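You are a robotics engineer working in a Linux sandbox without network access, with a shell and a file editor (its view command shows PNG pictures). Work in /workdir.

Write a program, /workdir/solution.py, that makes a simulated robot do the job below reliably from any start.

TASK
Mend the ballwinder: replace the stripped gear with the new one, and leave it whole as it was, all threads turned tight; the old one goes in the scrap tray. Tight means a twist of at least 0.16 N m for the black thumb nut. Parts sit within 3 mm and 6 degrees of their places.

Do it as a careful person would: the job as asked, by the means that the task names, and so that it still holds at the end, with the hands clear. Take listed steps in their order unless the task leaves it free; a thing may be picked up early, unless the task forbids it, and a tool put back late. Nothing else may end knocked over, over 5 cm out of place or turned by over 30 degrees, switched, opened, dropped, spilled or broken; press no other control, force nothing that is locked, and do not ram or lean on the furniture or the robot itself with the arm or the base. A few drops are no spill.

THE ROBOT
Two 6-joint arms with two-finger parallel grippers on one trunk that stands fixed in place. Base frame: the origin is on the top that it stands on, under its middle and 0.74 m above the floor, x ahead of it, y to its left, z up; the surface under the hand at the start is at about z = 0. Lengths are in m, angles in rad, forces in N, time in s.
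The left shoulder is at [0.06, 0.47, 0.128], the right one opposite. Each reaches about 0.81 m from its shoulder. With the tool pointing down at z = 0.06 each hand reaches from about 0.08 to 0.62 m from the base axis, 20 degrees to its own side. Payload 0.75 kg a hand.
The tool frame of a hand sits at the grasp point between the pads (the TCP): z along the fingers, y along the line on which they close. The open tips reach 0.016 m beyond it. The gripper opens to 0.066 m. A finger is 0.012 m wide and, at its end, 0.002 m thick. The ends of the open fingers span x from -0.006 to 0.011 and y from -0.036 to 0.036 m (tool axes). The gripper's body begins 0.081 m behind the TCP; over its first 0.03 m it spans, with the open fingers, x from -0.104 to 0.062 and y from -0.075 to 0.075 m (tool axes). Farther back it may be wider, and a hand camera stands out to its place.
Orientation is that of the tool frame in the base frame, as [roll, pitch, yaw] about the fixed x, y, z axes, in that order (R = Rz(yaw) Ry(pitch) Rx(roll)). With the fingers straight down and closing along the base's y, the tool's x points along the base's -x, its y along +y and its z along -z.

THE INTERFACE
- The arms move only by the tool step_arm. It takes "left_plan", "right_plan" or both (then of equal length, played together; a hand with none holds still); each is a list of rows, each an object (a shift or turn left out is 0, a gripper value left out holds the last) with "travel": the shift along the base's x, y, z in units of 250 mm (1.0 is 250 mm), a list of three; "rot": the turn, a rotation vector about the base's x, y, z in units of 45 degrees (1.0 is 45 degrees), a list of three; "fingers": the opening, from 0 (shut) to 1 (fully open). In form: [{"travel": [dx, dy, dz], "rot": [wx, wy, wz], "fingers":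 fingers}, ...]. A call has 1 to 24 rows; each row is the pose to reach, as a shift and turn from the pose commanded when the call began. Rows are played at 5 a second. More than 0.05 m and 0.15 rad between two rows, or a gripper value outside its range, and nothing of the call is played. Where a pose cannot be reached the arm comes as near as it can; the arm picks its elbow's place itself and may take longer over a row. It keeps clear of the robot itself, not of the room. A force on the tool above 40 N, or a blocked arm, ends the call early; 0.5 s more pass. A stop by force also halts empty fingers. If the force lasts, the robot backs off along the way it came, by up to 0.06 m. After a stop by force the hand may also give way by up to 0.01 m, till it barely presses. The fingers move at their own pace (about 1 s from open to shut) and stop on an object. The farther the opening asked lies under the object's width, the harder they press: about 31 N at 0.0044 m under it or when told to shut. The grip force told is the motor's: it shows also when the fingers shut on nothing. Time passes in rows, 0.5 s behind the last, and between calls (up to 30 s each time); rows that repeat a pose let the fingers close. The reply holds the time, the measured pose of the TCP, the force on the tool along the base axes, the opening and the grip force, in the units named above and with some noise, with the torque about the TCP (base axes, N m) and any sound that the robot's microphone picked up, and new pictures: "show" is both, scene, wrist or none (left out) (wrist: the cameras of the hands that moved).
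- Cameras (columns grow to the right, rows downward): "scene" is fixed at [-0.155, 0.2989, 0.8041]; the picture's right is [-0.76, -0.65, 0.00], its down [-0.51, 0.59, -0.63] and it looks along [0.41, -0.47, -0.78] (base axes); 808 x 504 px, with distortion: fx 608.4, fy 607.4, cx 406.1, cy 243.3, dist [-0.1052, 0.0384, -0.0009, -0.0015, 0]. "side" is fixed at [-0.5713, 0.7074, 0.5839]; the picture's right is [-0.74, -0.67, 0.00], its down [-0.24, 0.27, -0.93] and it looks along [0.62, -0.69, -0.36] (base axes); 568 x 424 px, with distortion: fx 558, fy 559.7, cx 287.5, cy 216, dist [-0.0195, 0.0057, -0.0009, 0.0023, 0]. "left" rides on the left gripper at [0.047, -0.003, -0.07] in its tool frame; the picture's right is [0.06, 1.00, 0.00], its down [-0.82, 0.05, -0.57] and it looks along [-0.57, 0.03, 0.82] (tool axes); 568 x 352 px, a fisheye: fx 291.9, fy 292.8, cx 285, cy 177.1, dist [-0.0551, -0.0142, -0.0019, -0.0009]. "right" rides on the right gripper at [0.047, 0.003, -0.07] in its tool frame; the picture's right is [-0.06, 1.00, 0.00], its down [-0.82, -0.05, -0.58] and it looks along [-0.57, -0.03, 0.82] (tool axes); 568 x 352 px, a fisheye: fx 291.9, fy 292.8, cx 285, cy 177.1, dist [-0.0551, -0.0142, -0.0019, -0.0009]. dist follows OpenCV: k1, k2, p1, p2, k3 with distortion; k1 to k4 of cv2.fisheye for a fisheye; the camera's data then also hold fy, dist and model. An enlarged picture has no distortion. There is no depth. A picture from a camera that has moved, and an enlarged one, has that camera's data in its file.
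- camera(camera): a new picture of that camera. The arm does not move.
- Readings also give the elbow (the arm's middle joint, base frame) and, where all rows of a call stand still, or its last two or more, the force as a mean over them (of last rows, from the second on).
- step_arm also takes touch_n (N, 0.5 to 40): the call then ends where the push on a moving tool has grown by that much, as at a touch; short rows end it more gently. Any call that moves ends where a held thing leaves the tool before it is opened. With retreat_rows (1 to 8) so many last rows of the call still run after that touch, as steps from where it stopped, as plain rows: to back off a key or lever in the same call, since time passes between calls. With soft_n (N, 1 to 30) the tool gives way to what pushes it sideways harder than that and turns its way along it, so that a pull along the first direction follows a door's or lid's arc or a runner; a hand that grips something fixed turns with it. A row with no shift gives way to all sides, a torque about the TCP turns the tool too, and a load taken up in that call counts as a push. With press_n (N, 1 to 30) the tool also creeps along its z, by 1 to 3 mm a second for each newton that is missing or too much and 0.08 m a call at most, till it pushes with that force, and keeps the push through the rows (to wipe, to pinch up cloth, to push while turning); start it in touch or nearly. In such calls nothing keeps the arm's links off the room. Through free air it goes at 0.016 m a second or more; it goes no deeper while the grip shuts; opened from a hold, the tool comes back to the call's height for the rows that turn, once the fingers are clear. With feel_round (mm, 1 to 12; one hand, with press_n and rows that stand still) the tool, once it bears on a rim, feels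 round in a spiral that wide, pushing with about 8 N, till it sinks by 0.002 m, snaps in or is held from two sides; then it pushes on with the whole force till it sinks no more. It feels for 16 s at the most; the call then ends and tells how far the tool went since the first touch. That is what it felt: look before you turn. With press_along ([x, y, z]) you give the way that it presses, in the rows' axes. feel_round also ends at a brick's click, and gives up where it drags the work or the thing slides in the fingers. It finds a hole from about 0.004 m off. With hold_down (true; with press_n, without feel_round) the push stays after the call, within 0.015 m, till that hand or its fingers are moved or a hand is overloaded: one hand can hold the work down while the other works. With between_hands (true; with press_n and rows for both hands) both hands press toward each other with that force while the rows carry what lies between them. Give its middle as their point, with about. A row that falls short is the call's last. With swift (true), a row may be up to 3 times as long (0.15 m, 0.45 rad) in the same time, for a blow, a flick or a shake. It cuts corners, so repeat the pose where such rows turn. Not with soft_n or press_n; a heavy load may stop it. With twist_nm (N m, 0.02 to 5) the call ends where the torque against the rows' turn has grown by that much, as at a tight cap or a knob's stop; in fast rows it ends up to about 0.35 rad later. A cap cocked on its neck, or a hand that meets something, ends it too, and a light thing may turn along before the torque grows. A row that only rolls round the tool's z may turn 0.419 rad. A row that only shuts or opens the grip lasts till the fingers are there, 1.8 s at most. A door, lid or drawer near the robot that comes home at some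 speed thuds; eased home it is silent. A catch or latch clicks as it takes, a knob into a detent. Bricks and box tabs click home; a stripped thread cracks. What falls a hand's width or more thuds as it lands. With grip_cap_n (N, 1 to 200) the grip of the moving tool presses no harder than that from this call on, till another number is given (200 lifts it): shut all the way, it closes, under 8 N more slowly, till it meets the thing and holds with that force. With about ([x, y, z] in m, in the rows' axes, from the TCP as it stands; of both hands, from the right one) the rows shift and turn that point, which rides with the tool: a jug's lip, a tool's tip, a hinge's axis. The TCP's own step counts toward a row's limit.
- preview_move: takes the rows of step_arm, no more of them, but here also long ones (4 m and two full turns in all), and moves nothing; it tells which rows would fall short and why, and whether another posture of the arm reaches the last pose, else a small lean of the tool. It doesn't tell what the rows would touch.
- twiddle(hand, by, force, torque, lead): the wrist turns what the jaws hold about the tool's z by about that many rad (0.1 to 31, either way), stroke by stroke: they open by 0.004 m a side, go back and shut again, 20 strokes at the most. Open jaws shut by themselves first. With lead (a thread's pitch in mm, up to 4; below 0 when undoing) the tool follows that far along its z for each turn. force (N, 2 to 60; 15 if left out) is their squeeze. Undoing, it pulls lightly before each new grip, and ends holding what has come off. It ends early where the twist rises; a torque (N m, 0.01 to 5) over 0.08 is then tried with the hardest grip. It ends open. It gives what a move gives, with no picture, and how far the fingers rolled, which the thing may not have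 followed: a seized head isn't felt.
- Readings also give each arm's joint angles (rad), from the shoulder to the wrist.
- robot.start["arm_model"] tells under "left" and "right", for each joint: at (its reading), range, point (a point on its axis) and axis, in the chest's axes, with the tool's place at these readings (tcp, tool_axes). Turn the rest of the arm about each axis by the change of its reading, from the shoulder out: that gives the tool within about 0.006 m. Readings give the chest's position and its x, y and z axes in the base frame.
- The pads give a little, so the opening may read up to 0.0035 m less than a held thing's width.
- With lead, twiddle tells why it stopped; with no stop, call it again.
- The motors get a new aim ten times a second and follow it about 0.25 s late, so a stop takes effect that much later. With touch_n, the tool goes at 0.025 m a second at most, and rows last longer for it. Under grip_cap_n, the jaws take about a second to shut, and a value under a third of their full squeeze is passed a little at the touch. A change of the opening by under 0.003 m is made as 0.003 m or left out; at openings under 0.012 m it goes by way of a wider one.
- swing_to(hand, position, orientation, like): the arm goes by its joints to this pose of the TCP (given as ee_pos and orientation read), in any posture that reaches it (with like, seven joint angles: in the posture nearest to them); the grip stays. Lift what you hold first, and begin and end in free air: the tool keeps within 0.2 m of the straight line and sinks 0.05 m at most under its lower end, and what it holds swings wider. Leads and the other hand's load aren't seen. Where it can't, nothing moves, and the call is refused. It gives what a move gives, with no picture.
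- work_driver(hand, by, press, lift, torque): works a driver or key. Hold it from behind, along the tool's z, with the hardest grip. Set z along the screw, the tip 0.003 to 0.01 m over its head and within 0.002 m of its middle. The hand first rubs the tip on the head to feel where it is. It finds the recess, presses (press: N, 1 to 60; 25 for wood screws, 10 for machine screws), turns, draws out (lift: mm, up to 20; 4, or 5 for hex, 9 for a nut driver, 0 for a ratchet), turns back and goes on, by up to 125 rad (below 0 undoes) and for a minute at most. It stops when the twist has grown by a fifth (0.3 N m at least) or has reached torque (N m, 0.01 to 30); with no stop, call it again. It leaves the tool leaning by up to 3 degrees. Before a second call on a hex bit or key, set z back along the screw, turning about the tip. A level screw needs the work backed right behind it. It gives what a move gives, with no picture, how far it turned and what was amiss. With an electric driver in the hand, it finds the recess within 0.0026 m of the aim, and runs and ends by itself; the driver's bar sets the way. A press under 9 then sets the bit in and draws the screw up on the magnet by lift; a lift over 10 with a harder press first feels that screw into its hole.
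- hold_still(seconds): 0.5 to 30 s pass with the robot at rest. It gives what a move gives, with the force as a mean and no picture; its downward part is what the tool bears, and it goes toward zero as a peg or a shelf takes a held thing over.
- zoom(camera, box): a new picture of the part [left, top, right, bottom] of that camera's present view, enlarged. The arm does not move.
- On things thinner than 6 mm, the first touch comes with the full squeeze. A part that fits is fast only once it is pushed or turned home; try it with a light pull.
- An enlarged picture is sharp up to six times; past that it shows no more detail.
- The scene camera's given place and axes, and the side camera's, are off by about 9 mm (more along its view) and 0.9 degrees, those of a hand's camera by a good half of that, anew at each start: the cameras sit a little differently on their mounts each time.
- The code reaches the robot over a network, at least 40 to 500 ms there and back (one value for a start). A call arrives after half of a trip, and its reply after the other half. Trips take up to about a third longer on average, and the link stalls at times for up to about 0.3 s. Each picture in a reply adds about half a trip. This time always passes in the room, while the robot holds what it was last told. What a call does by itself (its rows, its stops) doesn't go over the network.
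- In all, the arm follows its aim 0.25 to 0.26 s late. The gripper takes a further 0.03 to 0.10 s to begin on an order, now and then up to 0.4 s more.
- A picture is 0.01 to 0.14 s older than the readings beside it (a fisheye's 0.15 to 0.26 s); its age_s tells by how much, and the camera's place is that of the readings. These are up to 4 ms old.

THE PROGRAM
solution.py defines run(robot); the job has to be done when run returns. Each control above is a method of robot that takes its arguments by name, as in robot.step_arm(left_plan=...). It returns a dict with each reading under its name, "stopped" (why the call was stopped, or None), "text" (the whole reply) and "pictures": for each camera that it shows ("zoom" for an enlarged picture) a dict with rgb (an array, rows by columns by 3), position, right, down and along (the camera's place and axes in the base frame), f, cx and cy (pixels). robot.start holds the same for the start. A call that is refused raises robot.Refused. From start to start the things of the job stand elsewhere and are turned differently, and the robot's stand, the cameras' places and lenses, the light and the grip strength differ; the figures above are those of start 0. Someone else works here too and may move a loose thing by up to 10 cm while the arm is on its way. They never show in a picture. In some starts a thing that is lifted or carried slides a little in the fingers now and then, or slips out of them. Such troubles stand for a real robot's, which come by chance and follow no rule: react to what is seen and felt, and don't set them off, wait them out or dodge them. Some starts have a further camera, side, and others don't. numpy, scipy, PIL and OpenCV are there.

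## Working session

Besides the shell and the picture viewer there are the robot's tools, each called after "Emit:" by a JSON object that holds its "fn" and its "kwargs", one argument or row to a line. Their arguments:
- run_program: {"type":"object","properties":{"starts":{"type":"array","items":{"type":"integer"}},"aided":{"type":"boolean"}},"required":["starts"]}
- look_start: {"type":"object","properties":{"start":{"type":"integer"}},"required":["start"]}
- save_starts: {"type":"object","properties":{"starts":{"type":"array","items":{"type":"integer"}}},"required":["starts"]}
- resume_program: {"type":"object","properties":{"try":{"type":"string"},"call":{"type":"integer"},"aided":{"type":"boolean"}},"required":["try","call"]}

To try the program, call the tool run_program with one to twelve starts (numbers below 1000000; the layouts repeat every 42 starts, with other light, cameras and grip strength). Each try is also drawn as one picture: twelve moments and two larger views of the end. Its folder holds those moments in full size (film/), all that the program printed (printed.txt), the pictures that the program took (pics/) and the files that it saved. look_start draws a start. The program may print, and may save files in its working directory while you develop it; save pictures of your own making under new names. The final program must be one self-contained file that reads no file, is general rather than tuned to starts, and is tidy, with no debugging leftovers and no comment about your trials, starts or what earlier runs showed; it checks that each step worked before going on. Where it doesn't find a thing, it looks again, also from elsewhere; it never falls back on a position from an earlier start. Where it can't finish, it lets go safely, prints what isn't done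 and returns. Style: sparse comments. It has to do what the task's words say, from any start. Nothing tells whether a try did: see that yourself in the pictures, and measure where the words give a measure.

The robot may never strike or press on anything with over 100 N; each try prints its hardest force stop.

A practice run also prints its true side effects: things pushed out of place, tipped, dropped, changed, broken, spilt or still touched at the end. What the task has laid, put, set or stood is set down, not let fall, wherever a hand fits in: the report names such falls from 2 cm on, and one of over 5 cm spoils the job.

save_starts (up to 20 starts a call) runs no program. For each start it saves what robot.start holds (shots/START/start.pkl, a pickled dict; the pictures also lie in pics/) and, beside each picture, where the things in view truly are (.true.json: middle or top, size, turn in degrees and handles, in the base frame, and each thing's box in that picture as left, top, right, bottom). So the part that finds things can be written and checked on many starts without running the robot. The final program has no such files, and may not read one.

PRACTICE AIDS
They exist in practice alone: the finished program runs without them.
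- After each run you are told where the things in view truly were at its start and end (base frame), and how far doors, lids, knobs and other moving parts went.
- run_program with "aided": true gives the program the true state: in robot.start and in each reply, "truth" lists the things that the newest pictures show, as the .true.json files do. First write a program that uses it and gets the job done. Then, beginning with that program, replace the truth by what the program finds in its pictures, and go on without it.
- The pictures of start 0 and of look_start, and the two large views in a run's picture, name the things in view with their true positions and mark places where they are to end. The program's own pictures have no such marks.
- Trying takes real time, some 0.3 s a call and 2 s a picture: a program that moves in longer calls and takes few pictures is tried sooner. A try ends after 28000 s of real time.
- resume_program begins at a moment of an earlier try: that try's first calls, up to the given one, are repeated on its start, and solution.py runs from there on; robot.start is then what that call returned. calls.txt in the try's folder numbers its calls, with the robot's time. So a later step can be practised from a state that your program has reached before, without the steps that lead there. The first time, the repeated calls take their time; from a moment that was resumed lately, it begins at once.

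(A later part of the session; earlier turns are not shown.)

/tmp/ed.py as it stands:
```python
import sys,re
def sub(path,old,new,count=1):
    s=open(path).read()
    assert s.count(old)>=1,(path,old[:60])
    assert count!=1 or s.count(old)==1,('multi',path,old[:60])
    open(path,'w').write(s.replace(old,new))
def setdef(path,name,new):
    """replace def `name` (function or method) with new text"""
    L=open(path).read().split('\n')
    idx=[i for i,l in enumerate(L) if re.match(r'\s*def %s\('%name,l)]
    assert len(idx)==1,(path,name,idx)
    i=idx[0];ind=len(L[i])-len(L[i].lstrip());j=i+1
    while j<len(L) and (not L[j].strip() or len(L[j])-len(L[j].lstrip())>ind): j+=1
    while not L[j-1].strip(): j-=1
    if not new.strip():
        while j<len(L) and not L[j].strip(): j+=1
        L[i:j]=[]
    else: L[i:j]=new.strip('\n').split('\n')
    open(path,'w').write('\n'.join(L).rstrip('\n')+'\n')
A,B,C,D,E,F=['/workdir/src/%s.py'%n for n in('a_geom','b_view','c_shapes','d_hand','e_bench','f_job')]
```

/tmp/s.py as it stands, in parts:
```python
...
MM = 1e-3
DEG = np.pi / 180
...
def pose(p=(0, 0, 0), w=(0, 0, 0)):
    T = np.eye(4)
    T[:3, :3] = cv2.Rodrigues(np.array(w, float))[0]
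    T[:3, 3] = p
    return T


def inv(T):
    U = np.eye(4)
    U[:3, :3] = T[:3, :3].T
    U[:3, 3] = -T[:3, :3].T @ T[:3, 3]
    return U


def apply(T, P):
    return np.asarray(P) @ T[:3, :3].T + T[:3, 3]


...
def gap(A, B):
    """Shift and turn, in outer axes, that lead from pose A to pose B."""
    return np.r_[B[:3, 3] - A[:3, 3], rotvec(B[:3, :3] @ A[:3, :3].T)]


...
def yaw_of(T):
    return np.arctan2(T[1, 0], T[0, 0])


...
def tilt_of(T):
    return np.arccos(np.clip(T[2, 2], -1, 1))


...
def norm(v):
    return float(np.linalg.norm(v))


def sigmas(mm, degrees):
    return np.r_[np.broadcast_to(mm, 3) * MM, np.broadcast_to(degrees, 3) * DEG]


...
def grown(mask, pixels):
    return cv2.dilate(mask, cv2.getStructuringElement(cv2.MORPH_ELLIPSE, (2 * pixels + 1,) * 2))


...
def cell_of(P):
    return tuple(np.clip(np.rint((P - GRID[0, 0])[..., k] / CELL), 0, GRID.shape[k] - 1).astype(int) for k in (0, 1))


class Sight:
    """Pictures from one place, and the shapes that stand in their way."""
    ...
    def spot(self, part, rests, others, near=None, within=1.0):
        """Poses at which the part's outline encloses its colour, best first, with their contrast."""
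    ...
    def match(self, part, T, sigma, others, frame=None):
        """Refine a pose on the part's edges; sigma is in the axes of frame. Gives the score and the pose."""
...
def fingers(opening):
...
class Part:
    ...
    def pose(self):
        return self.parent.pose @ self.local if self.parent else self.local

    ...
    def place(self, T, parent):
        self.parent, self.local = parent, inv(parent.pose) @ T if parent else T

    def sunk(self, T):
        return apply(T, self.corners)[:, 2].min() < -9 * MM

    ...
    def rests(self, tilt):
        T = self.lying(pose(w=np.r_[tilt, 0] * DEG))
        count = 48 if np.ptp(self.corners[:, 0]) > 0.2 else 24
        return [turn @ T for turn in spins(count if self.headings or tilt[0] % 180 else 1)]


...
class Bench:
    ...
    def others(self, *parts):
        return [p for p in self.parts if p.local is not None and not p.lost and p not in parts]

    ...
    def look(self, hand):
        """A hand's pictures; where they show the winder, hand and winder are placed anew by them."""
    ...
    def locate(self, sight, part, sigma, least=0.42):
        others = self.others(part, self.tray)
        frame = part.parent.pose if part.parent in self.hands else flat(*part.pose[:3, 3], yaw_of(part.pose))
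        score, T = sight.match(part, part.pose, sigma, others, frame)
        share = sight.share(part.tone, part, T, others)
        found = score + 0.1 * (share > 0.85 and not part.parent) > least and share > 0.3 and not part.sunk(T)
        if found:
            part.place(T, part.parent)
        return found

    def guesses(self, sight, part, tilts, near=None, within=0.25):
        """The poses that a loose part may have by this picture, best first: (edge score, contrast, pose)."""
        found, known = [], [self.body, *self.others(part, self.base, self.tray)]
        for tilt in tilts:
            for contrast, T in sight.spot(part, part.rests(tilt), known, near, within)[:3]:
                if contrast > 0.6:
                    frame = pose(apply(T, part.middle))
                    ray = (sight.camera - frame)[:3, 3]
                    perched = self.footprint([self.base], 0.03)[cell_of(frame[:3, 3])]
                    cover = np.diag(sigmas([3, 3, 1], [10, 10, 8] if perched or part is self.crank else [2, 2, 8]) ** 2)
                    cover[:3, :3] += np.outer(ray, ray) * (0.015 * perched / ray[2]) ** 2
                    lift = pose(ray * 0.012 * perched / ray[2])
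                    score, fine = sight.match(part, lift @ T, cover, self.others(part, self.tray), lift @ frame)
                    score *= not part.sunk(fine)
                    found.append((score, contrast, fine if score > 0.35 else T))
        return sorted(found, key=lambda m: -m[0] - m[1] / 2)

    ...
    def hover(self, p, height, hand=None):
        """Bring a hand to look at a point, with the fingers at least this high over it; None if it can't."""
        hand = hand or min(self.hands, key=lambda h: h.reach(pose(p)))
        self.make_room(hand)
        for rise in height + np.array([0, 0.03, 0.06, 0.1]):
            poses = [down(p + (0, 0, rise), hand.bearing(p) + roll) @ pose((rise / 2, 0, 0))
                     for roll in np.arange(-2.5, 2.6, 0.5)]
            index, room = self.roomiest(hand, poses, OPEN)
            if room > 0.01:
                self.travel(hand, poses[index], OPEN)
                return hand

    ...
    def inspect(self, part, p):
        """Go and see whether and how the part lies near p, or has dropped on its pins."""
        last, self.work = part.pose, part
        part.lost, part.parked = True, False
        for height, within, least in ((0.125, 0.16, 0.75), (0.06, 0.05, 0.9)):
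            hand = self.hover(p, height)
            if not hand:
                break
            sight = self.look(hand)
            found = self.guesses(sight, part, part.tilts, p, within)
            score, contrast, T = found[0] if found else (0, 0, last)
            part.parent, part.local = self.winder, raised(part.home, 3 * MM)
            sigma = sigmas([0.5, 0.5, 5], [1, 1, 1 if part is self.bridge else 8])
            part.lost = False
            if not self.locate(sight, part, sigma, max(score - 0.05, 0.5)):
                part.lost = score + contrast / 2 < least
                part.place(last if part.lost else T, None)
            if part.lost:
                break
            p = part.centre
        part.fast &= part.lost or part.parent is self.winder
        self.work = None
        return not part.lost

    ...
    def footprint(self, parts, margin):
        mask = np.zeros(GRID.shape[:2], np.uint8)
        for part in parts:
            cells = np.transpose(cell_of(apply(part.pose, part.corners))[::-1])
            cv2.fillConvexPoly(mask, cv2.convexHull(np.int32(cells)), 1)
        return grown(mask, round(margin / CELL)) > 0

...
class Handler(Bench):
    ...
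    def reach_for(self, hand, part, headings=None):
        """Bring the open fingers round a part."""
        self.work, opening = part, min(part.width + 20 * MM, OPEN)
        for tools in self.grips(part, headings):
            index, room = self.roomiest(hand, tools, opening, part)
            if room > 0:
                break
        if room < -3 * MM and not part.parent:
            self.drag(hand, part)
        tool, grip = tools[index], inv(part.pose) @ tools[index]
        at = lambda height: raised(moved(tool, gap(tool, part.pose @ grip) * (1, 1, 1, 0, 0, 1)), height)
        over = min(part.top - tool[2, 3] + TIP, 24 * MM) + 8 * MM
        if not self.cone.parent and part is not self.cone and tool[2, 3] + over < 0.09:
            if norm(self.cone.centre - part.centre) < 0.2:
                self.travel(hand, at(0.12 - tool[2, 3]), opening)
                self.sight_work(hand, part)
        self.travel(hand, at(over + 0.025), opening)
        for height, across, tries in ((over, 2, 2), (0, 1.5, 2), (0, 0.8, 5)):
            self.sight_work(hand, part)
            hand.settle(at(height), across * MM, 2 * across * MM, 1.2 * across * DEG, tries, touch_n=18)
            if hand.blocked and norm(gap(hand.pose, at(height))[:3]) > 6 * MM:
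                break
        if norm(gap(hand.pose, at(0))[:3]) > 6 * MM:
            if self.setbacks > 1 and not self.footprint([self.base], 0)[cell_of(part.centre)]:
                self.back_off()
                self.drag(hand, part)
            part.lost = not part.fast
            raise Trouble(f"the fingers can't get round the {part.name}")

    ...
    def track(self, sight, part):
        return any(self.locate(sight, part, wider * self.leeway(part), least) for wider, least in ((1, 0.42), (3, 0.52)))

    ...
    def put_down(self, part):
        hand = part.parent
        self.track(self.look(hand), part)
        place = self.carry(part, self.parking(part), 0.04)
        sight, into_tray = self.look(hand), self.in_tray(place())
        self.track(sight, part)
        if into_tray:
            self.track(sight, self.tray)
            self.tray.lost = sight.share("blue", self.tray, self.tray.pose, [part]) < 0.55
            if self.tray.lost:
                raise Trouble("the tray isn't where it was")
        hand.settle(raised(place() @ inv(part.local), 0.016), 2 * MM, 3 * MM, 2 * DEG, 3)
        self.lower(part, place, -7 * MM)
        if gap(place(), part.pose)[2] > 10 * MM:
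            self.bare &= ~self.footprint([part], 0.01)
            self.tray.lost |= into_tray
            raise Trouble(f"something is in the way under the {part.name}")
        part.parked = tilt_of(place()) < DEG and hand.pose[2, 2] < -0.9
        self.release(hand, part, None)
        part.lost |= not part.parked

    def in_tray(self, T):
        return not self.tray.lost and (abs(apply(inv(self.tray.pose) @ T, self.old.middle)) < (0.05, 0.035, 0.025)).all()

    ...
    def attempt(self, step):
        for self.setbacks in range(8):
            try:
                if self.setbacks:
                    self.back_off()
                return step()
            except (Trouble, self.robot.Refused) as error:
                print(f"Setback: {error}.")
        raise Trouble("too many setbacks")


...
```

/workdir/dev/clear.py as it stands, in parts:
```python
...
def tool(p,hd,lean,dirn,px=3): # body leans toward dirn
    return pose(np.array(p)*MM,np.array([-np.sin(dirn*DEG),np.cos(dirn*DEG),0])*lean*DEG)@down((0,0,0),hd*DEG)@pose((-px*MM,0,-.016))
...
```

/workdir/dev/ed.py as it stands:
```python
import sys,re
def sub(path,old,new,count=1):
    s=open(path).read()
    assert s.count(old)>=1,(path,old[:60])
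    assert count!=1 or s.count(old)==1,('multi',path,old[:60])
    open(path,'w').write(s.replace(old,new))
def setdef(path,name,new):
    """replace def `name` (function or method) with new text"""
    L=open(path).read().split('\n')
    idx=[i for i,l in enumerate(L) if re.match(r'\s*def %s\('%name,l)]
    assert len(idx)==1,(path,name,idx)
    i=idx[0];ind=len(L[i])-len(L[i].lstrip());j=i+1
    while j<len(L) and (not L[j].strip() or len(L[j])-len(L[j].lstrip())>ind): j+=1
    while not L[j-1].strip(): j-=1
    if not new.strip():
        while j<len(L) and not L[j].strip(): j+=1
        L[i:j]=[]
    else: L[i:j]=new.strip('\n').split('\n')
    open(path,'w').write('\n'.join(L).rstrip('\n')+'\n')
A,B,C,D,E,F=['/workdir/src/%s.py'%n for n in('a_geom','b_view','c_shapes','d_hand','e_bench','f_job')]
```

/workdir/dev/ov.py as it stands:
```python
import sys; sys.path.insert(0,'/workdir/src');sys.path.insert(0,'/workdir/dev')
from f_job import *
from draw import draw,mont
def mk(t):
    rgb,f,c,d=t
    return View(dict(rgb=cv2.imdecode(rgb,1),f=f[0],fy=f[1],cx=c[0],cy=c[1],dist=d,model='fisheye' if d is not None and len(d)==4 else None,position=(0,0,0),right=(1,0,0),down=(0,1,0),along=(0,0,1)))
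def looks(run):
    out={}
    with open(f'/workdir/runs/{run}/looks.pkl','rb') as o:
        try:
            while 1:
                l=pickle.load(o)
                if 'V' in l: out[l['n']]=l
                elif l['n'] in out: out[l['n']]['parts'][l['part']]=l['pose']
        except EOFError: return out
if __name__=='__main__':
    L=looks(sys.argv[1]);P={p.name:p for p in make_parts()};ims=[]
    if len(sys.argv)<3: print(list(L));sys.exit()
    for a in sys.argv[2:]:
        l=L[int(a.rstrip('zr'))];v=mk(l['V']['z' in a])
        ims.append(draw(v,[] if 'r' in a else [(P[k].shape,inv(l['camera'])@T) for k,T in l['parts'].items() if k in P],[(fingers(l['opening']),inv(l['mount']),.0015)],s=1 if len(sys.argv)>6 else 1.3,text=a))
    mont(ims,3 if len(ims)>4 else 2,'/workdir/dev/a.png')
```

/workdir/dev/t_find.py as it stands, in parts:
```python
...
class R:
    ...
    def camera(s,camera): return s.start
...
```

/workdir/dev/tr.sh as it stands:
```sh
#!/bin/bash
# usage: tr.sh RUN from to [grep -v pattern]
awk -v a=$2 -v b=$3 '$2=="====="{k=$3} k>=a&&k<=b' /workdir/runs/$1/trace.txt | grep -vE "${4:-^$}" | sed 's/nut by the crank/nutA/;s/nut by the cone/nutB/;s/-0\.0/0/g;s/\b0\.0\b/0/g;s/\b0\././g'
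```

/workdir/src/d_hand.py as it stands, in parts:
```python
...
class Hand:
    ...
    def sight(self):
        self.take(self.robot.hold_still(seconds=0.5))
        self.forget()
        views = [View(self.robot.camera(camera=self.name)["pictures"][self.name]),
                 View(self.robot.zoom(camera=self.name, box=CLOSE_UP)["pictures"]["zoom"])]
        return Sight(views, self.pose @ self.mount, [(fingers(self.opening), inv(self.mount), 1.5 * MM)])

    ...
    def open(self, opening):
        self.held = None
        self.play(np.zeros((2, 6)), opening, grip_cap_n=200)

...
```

View /workdir/dev/a.png

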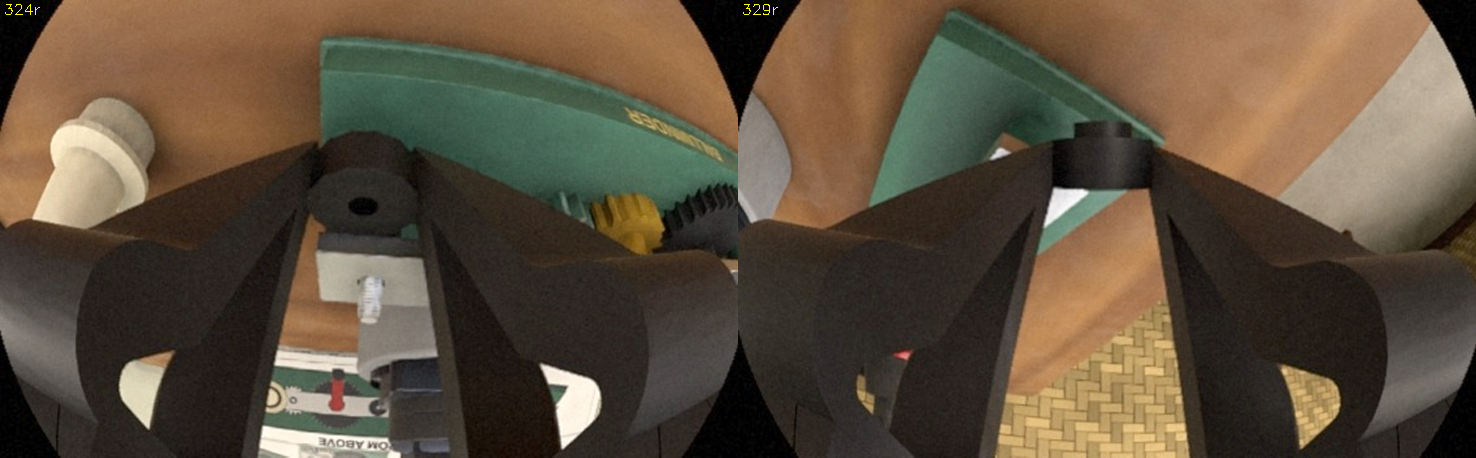

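```bash
cd /workdir && dev/tr.sh 048_start2 10 10 'hand up|look' | awk '/DROP/{p=1} p' | awk '!($2=="spot" && s[$1]++>1)' | cut -c1-130 | head -32; echo; dev/tr.sh 048_start22 11 11 'hand up|look|route' | awk '/DROP/{p=1} p' | awk '!($2=="spot" && s[$1]++>0)' | cut -c1-130 | head -40
```

```text
1287 DROP nutB [155.8 -1.0 47.0]
1288 SETBACK the nutB slipped out of the fingers
1290 route right [210.0 -380.0 260.0] roll .2 lack 0 z [128.0 260.0]
1293 wood crank .21 
1293 route right [123.5 -162.4 125.0] roll 0 lack 0 z [264.5 125.0]
1298 spot nutB [-8.3 8.3 -33.4 70.0 -101.8 -125.5] tilt 90 .97 .87 true-est [-2.7 1.4 -3.5] tilt 90
1298 spot nutB [-8.3 8.2 -33.5 69.9 -102.2 -125.8] tilt 90 .94 .86 true-est [-2.7 1.4 -3.5] tilt 90
1298 locate nutB [.2 -.1 -9.3 .2 .2 0] .20 .97 False true-est [36.8 -11.2 -34] tilt 90
1298 route right [118.5 -116.6 75.5] roll 0 lack 0 z [135.5 135.5]
1303 spot nutB [0 .5 -1.1 -.5 -.3 .8] tilt 90 .92 .88 true-est [-2.1 1.4 -2.3] tilt 90
1303 spot nutB [.1 .6 -1.2 -.5 -.4 1.2] tilt 90 .89 .89 true-est [-2.1 1.4 -2.2] tilt 90
1303 locate nutB [0 -.1 -10.1 .1 0 0] .16 .98 False true-est [36.9 -11 -33.2] tilt 90
1303 route right [127.5 -91.8 120.0] roll .8 lack 0 z [131.1 131.1]
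1308 locate nutB [.4 .2 -.4 -.3 -.2 -3.3] .35 .00 False true-est [-1.5 1.1 -1.8] tilt 90
1308 locate nutB [-.7 .6 -1.0 -1.3 -1.0 -6.2] .38 .00 False true-est [-1 1.9 -1.1] tilt 90
1308 SETBACK the nutB isn't where it was
1310 route right [210.0 -380.0 260.0] roll .2 lack 0 z [156.2 260.0]
1313 wood crank .21 
1313 route right [169.8 -128.5 125.0] roll 1.1 lack 0 z [262.5 125.0]
1318 spot nutB [2.5 -.6 2.3 .1 0 0] tilt 90 .78 .86 true-est [-2.8 -1.2 -4.5] tilt 90
1318 spot nutB [-7.7 12.4 3.0 27.3 -97.6 117.6] tilt 168 .82 .58 true-est [3.1 3.7 1.9] tilt 90
1318 locate nutB [.2 -.1 -14.1 .1 .1 0] .07 .00 False true-est [36.9 -11.2 -29.2] tilt 90
1318 route right [135.6 -115.6 76.5] roll .5 lack 0 z [136.5 136.5]
1323 spot nutB [-1.8 .7 -2.6 -.6 -.6 1.1] tilt 91 .84 .88 true-est [-2.2 .8 -1.9] tilt 90
1323 spot nutB [-1.8 .6 -2.5 -.6 -.4 .7] tilt 91 .83 .88 true-est [-2.3 .7 -2] tilt 90
1323 locate nutB [.9 0 1.7 0 .8 0] .12 .93 False true-est [37 -12 -45] tilt 90
1323 route right [128.1 -91.8 120.0] roll .9 lack 0 z [134.7 134.7]
1328 locate nutB [.8 .2 0 0 0 -1.1] .85 .00 False true-est [-1.8 .2 -1.9] tilt 90
1328 locate nutB [1.0 -.4 .8 -.3 -.2 -2.0] .88 .00 False true-est [-2.3 -.2 -2.7] tilt 90
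1328 SETBACK the nutB isn't where it was
1330 route right [210.0 -380.0 260.0] roll .2 lack 0 z [151.4 260.0]
1333 wood crank .21 

1232 DROP crank [-104.0 54.9 71.4]
1233 SETBACK the crank slipped out of the fingers
1238 wood stripped gear .33 
1243 spot crank [-10.0 -42.6 -58.3 20.8 -105.0 74.2] tilt 96 .82 .81 true-est [1.1 -.4 -.8] tilt 90
1243 locate crank [-.1 -.2 -21.3 .4 .4 -26.6] .02 .00 False true-est [-102.3 111.5 -45.5] tilt 90
1248 spot crank [-.7 -1.2 -1.2 -5.6 -.4 -1.3] tilt 91 .82 .78 true-est [2.4 -1.7 -.7] tilt 90
1248 locate crank [0 0 0 0 0 0] .00 .00 False true-est [-112 113.7 -67] tilt 90
1250 !! step_arm right hand out of reach, approached as far as the arm can: row 1 (row 1: the arm would meet the robot's body; sho
1251 !! step_arm right hand out of reach, approached as far as the arm can: row 1 (row 1: the arm would meet the robot's body; sho
1254 locate crank [.6 1.3 -3.1 -1.3 2.2 1.8] .68 .41 True true-est [1.5 -1 1] tilt 90
1255 !! step_arm right hand out of reach, approached as far as the arm can: row 1 (row 1: the arm would meet the robot's body; sho
1256 !! step_arm right hand out of reach, approached as far as the arm can: row 1 (row 1: the arm would meet the robot's body; sho
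1259 locate crank [.1 0 -.8 -.4 1.7 .2] .70 .42 True true-est [1.4 -1 .8] tilt 90
1260 !! step_arm right hand out of reach, approached as far as the arm can: row 1 (row 1: the arm would meet the robot's body; sho
1261 !! step_arm right hand out of reach, approached as far as the arm can: row 1 (row 1: the arm would meet the robot's body; sho
1264 locate crank [0 0 -.2 0 .4 .1] .65 .38 True true-est [1.4 -1 .8] tilt 90
1265 !! step_arm right hand out of reach, approached as far as the arm can: row 1 (row 1: the arm would meet the robot's body; sho
1266 !! step_arm right hand out of reach, approached as far as the arm can: row 1 (row 1: the arm would meet the robot's body; sho
1267 !! step_arm right hand out of reach, approached as far as the arm can: row 1 (row 1: the arm would meet the robot's body; sho
1268 !! step_arm right hand out of reach, approached as far as the arm can: row 1 (row 1: the arm would meet the robot's body; sho
1269 !! step_arm right hand out of reach, approached as far as the arm can: row 1 (row 1: the arm would meet the robot's body; sho
1269 hand round r tip [-160.2 121.2 62.1] ax [14.3 28.8] roll 2.3 F [1.5 -1.0 .4] Tz 01 op 39.1
1269 SETBACK the fingers can't get round the crank
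1275 wood stripped gear .35 
1280 spot crank [.7 -1.3 4.1 .3 -4.8 -2.1] tilt 90 .73 .85 true-est [1.8 -.5 -.8] tilt 90
1280 locate crank [0 0 0 0 0 0] .00 .00 False true-est [-112 113.7 -67] tilt 90
1285 spot crank [-1.2 .3 -.5 2.0 .8 .5] tilt 91 .82 .77 true-est [2.3 -1.6 -.3] tilt 90
1285 locate crank [0 0 0 0 0 0] .00 .00 False true-est [-112 113.7 -67] tilt 90
1287 !! step_arm right hand out of reach, approached as far as the arm can: row 2 (row 2: the arm would meet the robot's body; sho
1288 !! step_arm right hand out of reach, approached as far as the arm can: row 1 (row 1: the arm would meet the robot's body; sho
1291 locate crank [.6 2.0 -1.4 5.3 -1.7 1.4] .68 .48 True true-est [.3 -.6 3.1] tilt 90
1292 !! step_arm right hand out of reach, approached as far as the arm can: row 1 (row 1: the arm would meet the robot's body; sho
1293 !! step_arm right hand out of reach, approached as far as the arm can: row 1 (row 1: the arm would meet the robot's body; sho
1296 locate crank [.1 .2 -.2 1.7 .1 .2] .70 .49 True true-est [-0 -.5 3.7] tilt 90
1297 !! step_arm right hand out of reach, approached as far as the arm can: row 1 (row 1: the arm would meet the robot's body; sho
1298 !! step_arm right hand out of reach, approached as far as the arm can: row 1 (row 1: the arm would meet the robot's body; sho
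1301 locate crank [0 0 .1 .8 1.2 .4] .72 .40 True true-est [0 -.5 3.2] tilt 90
1302 !! step_arm right hand out of reach, approached as far as the arm can: row 1 (row 1: the arm would meet the robot's body; sho
1303 !! step_arm right hand out of reach, approached as far as the arm can: row 1 (row 1: the arm would meet the robot's body; sho
1304 !! step_arm right hand out of reach, approached as far as the arm can: row 1 (row 1: the arm would meet the robot's body; sho
```

```bash
cd /workdir && python3 dev/ov.py 048_start2 1323r 1328r; sed -n '/^def lightness/,/^TONES/p;/^def warmth/,/^$/p' src/b_view.py | head -50;  dev/tr.sh 048_start22 11 11 'hand up|look|route|!!' | awk '$1>1304' | awk '!($2=="spot" && s[$1]++>0)' | cut -c1-130 | head -14
```

```text
def warmth(view):
    """Whether red outweighs green about as much as on the table's wood, whatever the colour cast."""
    warm = ratio(view, 0, 1)
    wood = (abs(warm - 0.38) < 0.18) & (abs(ratio(view, 1, 2) - warm) < 0.3) & (view.map("tone")[..., 0] > 70)
    return ramp(warm - np.percentile(np.r_[warm[wood], 0.35], 75), -0.19, -0.13)

def lightness(view):
    """Logarithm of each channel against the green of the table's wood."""
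    wood = view.map("wood") > 0.5
    return view.map("log") - np.median(view.map("log")[wood | ~wood.any(), 1])


TONES = {
1306 hand round r tip [-159.6 120.2 62.4] ax [14.4 28.9] roll 2.3 F [-.1 .5 .8] Tz .05 op 39.1
1323 SETBACK there was no room round the crank
1328 wood stripped gear .35 
1333 spot crank [-7.0 -6.2 2.1 -7.9 -1.3 6.5] tilt 92 .86 .80 true-est [1.2 -1.2 -.5] tilt 90
1333 locate crank [0 0 -2.6 0 0 0] .01 .00 False true-est [-121 117.7 -64.4] tilt 90
1338 spot crank [.7 0 -.5 -3.1 .9 .7] tilt 88 .95 .65 true-est [1.8 -.5 -1.3] tilt 90
1338 locate crank [0 0 -4.3 0 0 0] .02 .00 False true-est [-121 117.7 -62.7] tilt 90
1343 locate crank [-1.1 .4 -1.5 1.5 3.3 .6] .68 .29 False true-est [1.9 -1.8 -.8] tilt 90
1343 locate crank [-1.2 .6 -2.5 2.3 4.9 .8] .72 .29 False true-est [1.8 -1.8 -.4] tilt 90
1343 SETBACK the crank isn't where it was
1348 wood stripped gear .36 
1353 spot crank [-1.9 1.5 -1.7 2.6 4.5 .6] tilt 90 .62 .80 true-est [.7 -2.6 -.9] tilt 90
1353 locate crank [.1 -.1 5.4 .2 .1 -17.0] .25 .00 False true-est [-114.7 116.9 -72.4] tilt 90
1358 spot crank [1.5 -1.7 2.3 -.9 -4.9 -1.4] tilt 90 .89 .79 true-est [1.9 -1.5 -1.2] tilt 90
```

View /workdir/dev/a.png

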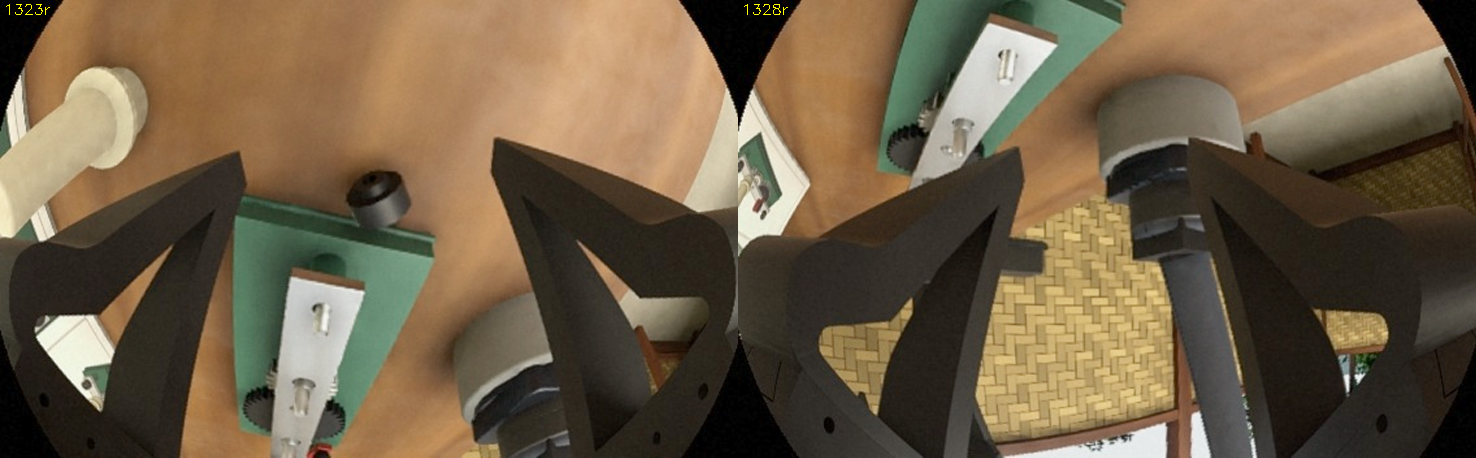

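```bash
cd /workdir && dev/tr.sh 048_start24 5 5 'hand up' | grep -B3 -A1 '!!' | cut -c1-190 | head -30; dev/tr.sh 048_start24 5 5 'hand up|look|route' | awk '/DROP/{p=1} p' | awk '!($2=="spot" && s[$1]++>0)' | cut -c1-130 | head -8; echo;  dev/tr.sh 048_start27 8 8 'hand up|look|route|locate' | awk '/DROP/{p=1} p' | awk '!($2=="spot" && s[$1]++>0)' | cut -c1-130 | head -30
```

```text
936 look r [0 .7 .2 -.2 -.1 0] [.1 -.4 0] .84
936 route right [210.0 -380.0 260.0] roll .2 lack 0 z [170.7 260.0]
938 route left [-385.4 325.4 128.0] roll 1.6 lack 2 z [261.4 128.0]
939 !! step_arm stopped in row 19 (left hand): the force on the tool passed its limit at 79 N (the readings are from after the stop)=
939 SETBACK the left arm was stopped on its way
--
1393 look r [-.2 .9 .5 -.2 0 .1] [.1 -.5 0] .84
1393 route right [210.0 -380.0 260.0] roll .2 lack 0 z [170.7 260.0]
1395 route left [-279.2 120.2 128.0] roll 2.6 lack 0 z [261.5 168.0]
1396 !! step_arm stopped in row 20 (left hand): the force on the tool passed its limit at 152 N (the readings are from after the stop)=
1396 SETBACK the left arm was stopped on its way
652 DROP bridge [-20.3 15.5 88.8]
653 SETBACK the bridge slipped out of the fingers
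663 spot bridge [-286.0 67.5 -89.8 -.8 .2 7.8] tilt 0 .74 .17 true-est [-64.3 -277.4 48] tilt 82
663 locate bridge [-.2 -1.8 -17.2 1.1 -.4 0] .34 .38 False true-est [-15.2 24.8 23.2] tilt 82
671 spot bridge [231.1 -211.2 -89.8 -.8 .3 .3] tilt 0 .78 .12 true-est [214.7 239.6 48] tilt 82
671 locate bridge [.1 0 -8.8 .5 .1 .7] .50 .05 False true-est [-17 25.1 14.8] tilt 82
677 locate bridge [0 0 -.4 -.1 0 0] .11 .18 False true-est [-17 25 6.4] tilt 82
687 spot bridge [223.8 -187.6 -89.8 -.8 .3 .3] tilt 0 .66 .03 true-est [191.2 231.8 48] tilt 82

736 DROP bridge [-51.1 -27.6 84.2]
737 SETBACK the bridge slipped out of the fingers
747 spot bridge [-6.8 -83.0 -83.5 0 -1.6 -179.5] tilt 0 .84 .27 true-est [-65.5 4.3 38] tilt 10
755 spot bridge [359.5 -115.0 -83.5 .7 .9 105.5] tilt 0 .76 .34 true-est [-91.4 -362.4 38] tilt 10
763 spot bridge [206.4 155.1 -83.0 1.8 -.7 13.0] tilt 1 .69 .50 true-est [176 -204.9 37.5] tilt 10
768 spot bridge [-11.5 4.5 -.5 -1.1 -1.3 175.0] tilt 0 .76 .28 true-est [180.8 -193.1 38] tilt 10
778 spot bridge [196.4 147.0 -83.5 .2 -1.5 -164.5] tilt 0 .67 .31 true-est [167.3 -195.1 38] tilt 10
788 spot bridge [194.1 162.6 -83.5 .1 -1.5 -172.0] tilt 0 .80 .22 true-est [183.8 -192 38] tilt 10
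798 spot bridge [193.3 160.4 -83.5 .1 -1.5 -172.0] tilt 0 .76 .20 true-est [182.1 -191 38] tilt 10
810 spot bridge [355.6 -106.5 -83.5 .8 .9 98.0] tilt 0 .77 .22 true-est [-82.7 -358.6 38] tilt 10
822 spot bridge [195.8 152.1 -83.5 .1 -1.5 -172.0] tilt 0 .80 .23 true-est [173.3 -193.7 38] tilt 10
833 spot bridge [376.8 106.9 -83.5 .2 -1.5 -164.5] tilt 0 .81 .20 true-est [131.9 -375.5 38] tilt 10
847 spot bridge [195.2 161.6 -83.5 .1 -1.5 -172.0] tilt 0 .80 .20 true-est [182.3 -192.6 38] tilt 10
861 spot bridge [206.7 156.5 -83.0 1.9 -1.6 -167.3] tilt 1 .69 .45 true-est [177 -204.4 37.5] tilt 10
866 spot bridge [-11.9 3.5 -.5 0 1.2 -4.7] tilt 0 .76 .22 true-est [180.5 -192.4 38] tilt 10
880 spot bridge [193.8 168.8 -83.5 1.0 0 8.0] tilt 0 .67 .25 true-est [185.3 -188.3 38] tilt 10
894 spot bridge [340.1 -193.1 -83.5 .6 -1.1 -119.5] tilt 0 .76 .18 true-est [-170.8 -342.5 38] tilt 10
894 SETBACK the bridge is nowhere to be seen
904 spot bridge [5.3 -15.7 -57.8 5.6 -.5 -3.9] tilt 5 .64 .55 true-est [.5 -5.4 12.3] tilt 10
917 spot bridge [362.4 -125.4 -83.5 .8 -.8 -82.0] tilt 0 .78 .32 true-est [-102.8 -364.8 38] tilt 10
925 spot bridge [206.8 156.0 -83.0 1.3 -.4 -166.9] tilt 1 .68 .47 true-est [175.8 -204.2 37.5] tilt 10
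930 spot bridge [-10.3 4.8 -.5 -.8 .8 -5.1] tilt 0 .76 .20 true-est [180.4 -194.5 38] tilt 10
940 spot bridge [215.0 82.2 -83.5 1.0 .1 15.5] tilt 0 .81 .23 true-est [101.9 -214.4 38] tilt 10
950 spot bridge [-2.0 -16.3 -48.6 10.3 6.8 -.4] tilt 12 1.08 .68 true-est [-.6 .8 3.2] tilt 10
955 spot bridge [-17.4 -46.0 -34.9 -11.1 13.2 -170.8] tilt 0 .98 .12 true-est [-46.4 17.8 38] tilt 10
965 spot bridge [197.1 162.3 -83.5 .1 -1.5 -172.0] tilt 0 .84 .23 true-est [182.6 -194.4 38] tilt 10
975 spot bridge [-199.3 -22.1 -83.5 0 -1.6 -179.5] tilt 0 .69 .02 true-est [-8.9 198.1 38] tilt 10
985 spot bridge [264.5 320.3 -83.5 .9 -.6 -59.5] tilt 0 .76 .22 true-est [341.6 -259.2 38] tilt 10
995 spot bridge [195.4 160.2 -83.5 .1 -1.5 -172.0] tilt 0 .77 .19 true-est [180.5 -193 38] tilt 10
1009 spot bridge [201.9 140.6 -83.5 1.0 .1 15.5] tilt 0 .84 .25 true-est [160.6 -199.6 38] tilt 10
```

```bash
cd /workdir && python3 - <<'E'
import sys; sys.path.insert(0,'dev')
from ed import *
sub(E,'''            sight = self.look(hand)
            found = self.guesses(sight, part, part.tilts, p, within)
''','''            sight = self.look(hand)
            for other in self.others(part):
                if not other.parent and norm((other.centre - p)[:2]) < 0.07:
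                    self.locate(sight, other, sigmas([15, 15, 1], [1, 1, 8]), 0.6)
            found = self.guesses(sight, part, part.tilts, p, within)
''')
sub(E,'''        found = score + 0.1 * (share > 0.85 and not part.parent) > least and share > 0.3 and not part.sunk(T)
''','''        score += 0.1 * (share > 0.85 and not part.parent)
        found = score > least and share > (0.2 if score > 0.62 else 0.3) and not part.sunk(T)
''')
sub(E,'''            if room > 0.01:
''','''            if room > 0.01 and -0.1 < poses[index][0, 3] < 0.4:
''')
sub(E,'''                if contrast > 0.6:
                    frame = pose(apply(T, part.middle))
''','''                frame = pose(apply(T, part.middle))
                if contrast > 0.6 and table[cell_of(frame[:3, 3])]:
''')
sub(E,'''        for tilt in tilts:
''','''        table = grown(np.uint8(self.bare), 20) | (near is None)
        for tilt in tilts:
''')
sub(F,'''        if not self.cone.parent and part is not self.cone and tool[2, 3] + over < 0.09:
            if norm(self.cone.centre - part.centre) < 0.2:
''','''        if not self.cone.parent and part is not self.cone and tool[2, 3] + over < 0.09:
            if norm(self.cone.centre - part.centre) < 0.2 and tool[2, 2] < -0.97:
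''')
sub(F,'''        sight, into_tray = self.look(hand), self.in_tray(place())
        self.track(sight, part)
''','''        sight, into_tray = self.look(hand), self.in_tray(place())
        doubt = 10 * MM if self.track(sight, part) and self.setbacks < 3 else 22 * MM
''')
sub(F,'''gap(place(), part.pose)[2] > 10 * MM:''','''gap(place(), part.pose)[2] > doubt:''')
sub(F,'for self.setbacks in range(8):','for self.setbacks in range(12):')
E
python3 dev/build.py /tmp/s.py; python3 dev/ov.py 048_start27 747r 950; 
```

```text
unused globals set()
1837 lines; longest 125
```

View /workdir/dev/a.png

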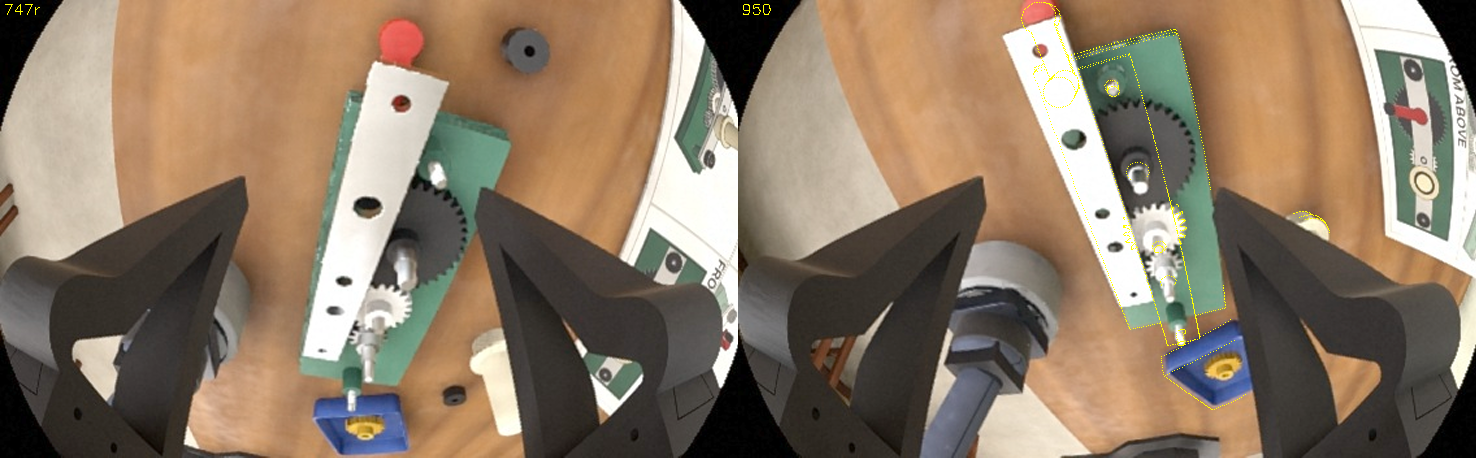

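```bash
cd /workdir && sed -n 1,40p dev/ov.py | cut -c1-220; sed -n '/def guesses/,/def pick_out/p' src/e_bench.py
```

```text
import sys; sys.path.insert(0,'/workdir/src');sys.path.insert(0,'/workdir/dev')
from f_job import *
from draw import draw,mont
def mk(t):
    rgb,f,c,d=t
    return View(dict(rgb=cv2.imdecode(rgb,1),f=f[0],fy=f[1],cx=c[0],cy=c[1],dist=d,model='fisheye' if d is not None and len(d)==4 else None,position=(0,0,0),right=(1,0,0),down=(0,1,0),along=(0,0,1)))
def looks(run):
    out={}
    with open(f'/workdir/runs/{run}/looks.pkl','rb') as o:
        try:
            while 1:
                l=pickle.load(o)
                if 'V' in l: out[l['n']]=l
                elif l['n'] in out: out[l['n']]['parts'][l['part']]=l['pose']
        except EOFError: return out
if __name__=='__main__':
    L=looks(sys.argv[1]);P={p.name:p for p in make_parts()};ims=[]
    if len(sys.argv)<3: print(list(L));sys.exit()
    for a in sys.argv[2:]:
        l=L[int(a.rstrip('zr'))];v=mk(l['V']['z' in a])
        ims.append(draw(v,[] if 'r' in a else [(P[k].shape,inv(l['camera'])@T) for k,T in l['parts'].items() if k in P],[(fingers(l['opening']),inv(l['mount']),.0015)],s=1 if len(sys.argv)>6 else 1.3,text=a))
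    mont(ims,3 if len(ims)>4 else 2,'/workdir/dev/a.png')
    def guesses(self, sight, part, tilts, near=None, within=0.25):
        """The poses that a loose part may have by this picture, best first: (edge score, contrast, pose)."""
        found, known = [], [self.body, *self.others(part, self.base, self.tray)]
        table = grown(np.uint8(self.bare), 20) | (near is None)
        for tilt in tilts:
            for contrast, T in sight.spot(part, part.rests(tilt), known, near, within)[:3]:
                frame = pose(apply(T, part.middle))
                if contrast > 0.6 and table[cell_of(frame[:3, 3])]:
                    ray = (sight.camera - frame)[:3, 3]
                    perched = self.footprint([self.base], 0.03)[cell_of(frame[:3, 3])]
                    cover = np.diag(sigmas([3, 3, 1], [10, 10, 8] if perched or part is self.crank else [2, 2, 8]) ** 2)
                    cover[:3, :3] += np.outer(ray, ray) * (0.015 * perched / ray[2]) ** 2
                    lift = pose(ray * 0.012 * perched / ray[2])
                    score, fine = sight.match(part, lift @ T, cover, self.others(part, self.tray), lift @ frame)
                    score *= not part.sunk(fine)
                    found.append((score, contrast, fine if score > 0.35 else T))
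        return sorted(found, key=lambda m: -m[0] - m[1] / 2)

    def pick_out(self, sight, part):
```

```bash
cd /workdir && python3 - <<'E'
import sys; sys.path.insert(0,'dev')
from ed import *
setdef(E,'guesses','''    def refined(self, sight, part, T):
        """Edge scores and poses of a loose part that seems to be at T; on the winder it is higher and may lean."""
        middle = apply(T, part.middle)
        ray = (sight.camera[:3, 3] - middle) / (sight.camera[2, 3] - middle[2])
        perched = self.footprint([self.base], 0.03)[cell_of(middle)]
        cover = np.diag(sigmas([3, 3, 1], [10, 10, 8] if perched or part is self.crank else [2, 2, 8]) ** 2)
        for way in (0.015 * ray, 0.06 * np.ptp(part.corners[:, 0]) * T[:3, 0]) if perched else ():
            cover[:3, :3] += np.outer(way, way)
        for lift in (0.012, 0.025, 0.038) if perched else (0,):
            score, fine = sight.match(part, pose(lift * ray) @ T, cover, self.others(part, self.tray), pose(middle + lift * ray))
            yield (score, fine) if score > 0.35 and not part.sunk(fine) else (min(score, 0.35) * (not part.sunk(fine)), T)

    def guesses(self, sight, part, tilts, near=None, within=0.25):
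        """The poses that a loose part may have by this picture, best first: (edge score, contrast, pose)."""
        found, known = [], [self.body, *self.others(part, self.base, self.tray)]
        table = grown(np.uint8(self.bare), 20) | (near is None)
        for tilt in tilts:
            for contrast, T in sight.spot(part, part.rests(tilt), known, near, within)[:3]:
                if contrast > 0.6 and table[cell_of(apply(T, part.middle))]:
                    score, T = max(self.refined(sight, part, T), key=lambda m: m[0])
                    found.append((score, contrast, T))
        return sorted(found, key=lambda m: -m[0] - m[1] / 2)
''')
E
cat > dev/guess.py <<'E'
from ov import *
import glob,time
def load(run,k,n):
    job=pickle.load(open(glob.glob(f'/workdir/runs/{run}/state_{k}_*.pkl')[0],'rb'));l=looks(run)[n]
    W=l['W'];job.belief.mean[job.winder.block]=*W[:2,3],yaw_of(W)
    return job,Sight([mk(t) for t in l['V']],l['camera'],[(fingers(l['opening']),inv(l['mount']),1.5*MM)])
if __name__=='__main__':
    run,k,name=sys.argv[1:4]
    for n in sys.argv[4:]:
        job,s=load(run,k,int(n));p=eval('job.'+name);p.lost=True;t=time.time()
        G=job.guesses(s,p,p.tilts,job.winder.pose[:3,3],.3)
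        print(n,'%.1fs'%(time.time()-t),*['%.2f %.2f %s t%.0f |'%(a,b,f(apply(inv(job.winder.pose)@T,p.middle)*1e3),tilt_of(T)/DEG) for a,b,T in G[:3]])
E
cd dev; python3 guess.py 048_start27 8 bridge 747 904 950; python3 guess.py 048_start8 2 'nuts[1]' 296 301;  python3 guess.py 048_start2 10 'nuts[1]' 1298 1303 1318; grep -h -m3 'spot bridge' ../runs/048_start22/trace.txt | cut -c1-130
```

```text
747 2.9s 0.94 0.89 [-33.9 -27.8 40.8] t10 | 0.64 0.89 [-33.7 -27.6 40.1] t10 | 0.43 0.86 [-34.2 -27.5 39.2] t12 |
904 2.4s 0.14 0.90 [130.2 331.6 3.0] t0 | 0.13 0.90 [130.2 331.6 3.0] t0 | 0.10 0.88 [124.1 316.1 3.0] t0 |
950 2.5s 0.75 1.04 [-32.9 -28.7 38.6] t12 | 0.60 1.04 [-32.9 -28.8 37.9] t11 | 0.60 1.04 [-32.9 -28.8 38.0] t11 |
296 0.7s 0.93 0.82 [101.5 -25.9 28.0] t1 | 0.58 0.82 [101.5 -25.9 31.6] t180 | 0.47 0.79 [73.0 243.0 7.4] t180 |
301 0.7s 0.92 0.75 [101.2 -25.9 27.9] t1 | 0.58 0.72 [101.0 -25.9 31.2] t179 | 0.08 0.69 [198.1 -204.0 7.3] t0 |
1298 1.0s 0.87 0.95 [139.4 -12.4 14.8] t90 | 0.77 0.94 [135.2 -14.6 12.9] t90 | 0.78 0.92 [134.7 -14.5 12.2] t90 |
1303 0.7s 0.66 0.89 [134.6 -14.3 9.1] t22 | 0.49 0.90 [132.8 -13.1 10.5] t162 | 0.41 0.71 [-121.1 159.1 7.8] t0 |
1318 0.9s 0.60 0.84 [135.6 -13.1 10.8] t25 | 0.59 0.83 [134.8 -14.0 11.8] t166 | 0.59 0.81 [139.7 -11.2 22.1] t77 |
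781 spot bridge [0.6 -0.0 -69.1 -0.1 -4.0 0.9] tilt 5 1.15 0.98 true-est [2 -0.2 -0.1] tilt 0
781 spot bridge [0.1 -0.1 -69.0 -1.0 1.0 0.9] tilt 0 1.09 0.98 true-est [2 -0.4 -0.2] tilt 0
781 spot bridge [1.3 -7.2 -66.7 -2.9 4.1 -179.1] tilt 3 1.15 0.53 true-est [9.2 0.9 -2.4] tilt 0
```

```bash
cd /workdir && python3 - <<'E'
import sys; sys.path.insert(0,'dev')
from ed import *
sub(E,'known, near, within)[:3]:','known, near, within)[:10]:')
sub(E,'''            score, fine = sight.match(part, pose(lift * ray) @ T, cover, self.others(part, self.tray), pose(middle + lift * ray))
            yield (score, fine) if score > 0.35 and not part.sunk(fine) else (min(score, 0.35) * (not part.sunk(fine)), T)
''','''            up = pose(lift * ray)
            score, fine = sight.match(part, up @ T, cover, self.others(part, self.tray), up @ pose(middle))
            score *= not part.sunk(fine)
            yield score, fine if score > 0.35 else T
''')
E
cd dev; python3 guess.py 048_start27 8 bridge 747 904 950;  python3 guess.py 048_start2 10 'nuts[1]' 1298 1303 1318; python3 guess.py 048_start24 5 bridge 663;  python3 ov.py 048_start24 663r 677r
```

```text
747 3.1s 0.94 0.89 [-33.9 -27.8 40.8] t10 | 0.94 0.86 [-33.9 -27.8 40.8] t10 | 0.64 0.89 [-33.7 -27.6 40.1] t10 |
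904 2.7s 0.19 0.79 [121.9 306.4 3.0] t0 | 0.14 0.90 [130.2 331.6 3.0] t0 | 0.13 0.90 [130.2 331.6 3.0] t0 |
950 3.5s 0.76 1.04 [-32.9 -28.7 38.6] t12 | 0.75 1.04 [-32.9 -28.7 38.6] t12 | 0.60 1.04 [-32.9 -28.8 37.9] t11 |
1298 1.2s 0.87 0.95 [139.4 -12.4 14.8] t90 | 0.86 0.92 [139.3 -12.4 14.7] t90 | 0.77 0.94 [135.2 -14.6 12.9] t90 |
1303 1.2s 0.88 0.91 [139.0 -12.4 14.1] t91 | 0.87 0.88 [139.0 -12.4 14.1] t91 | 0.73 0.89 [135.3 -14.6 12.7] t90 |
1318 1.2s 0.60 0.84 [135.6 -13.1 10.8] t25 | 0.59 0.83 [134.8 -14.0 11.8] t166 | 0.59 0.81 [139.7 -11.2 22.1] t77 |
663 1.9s 0.03 0.77 [-81.7 -232.2 3.0] t0 | 0.03 0.76 [-140.4 -241.8 3.0] t0 | 0.03 0.77 [-81.7 -232.2 3.0] t0 |
```

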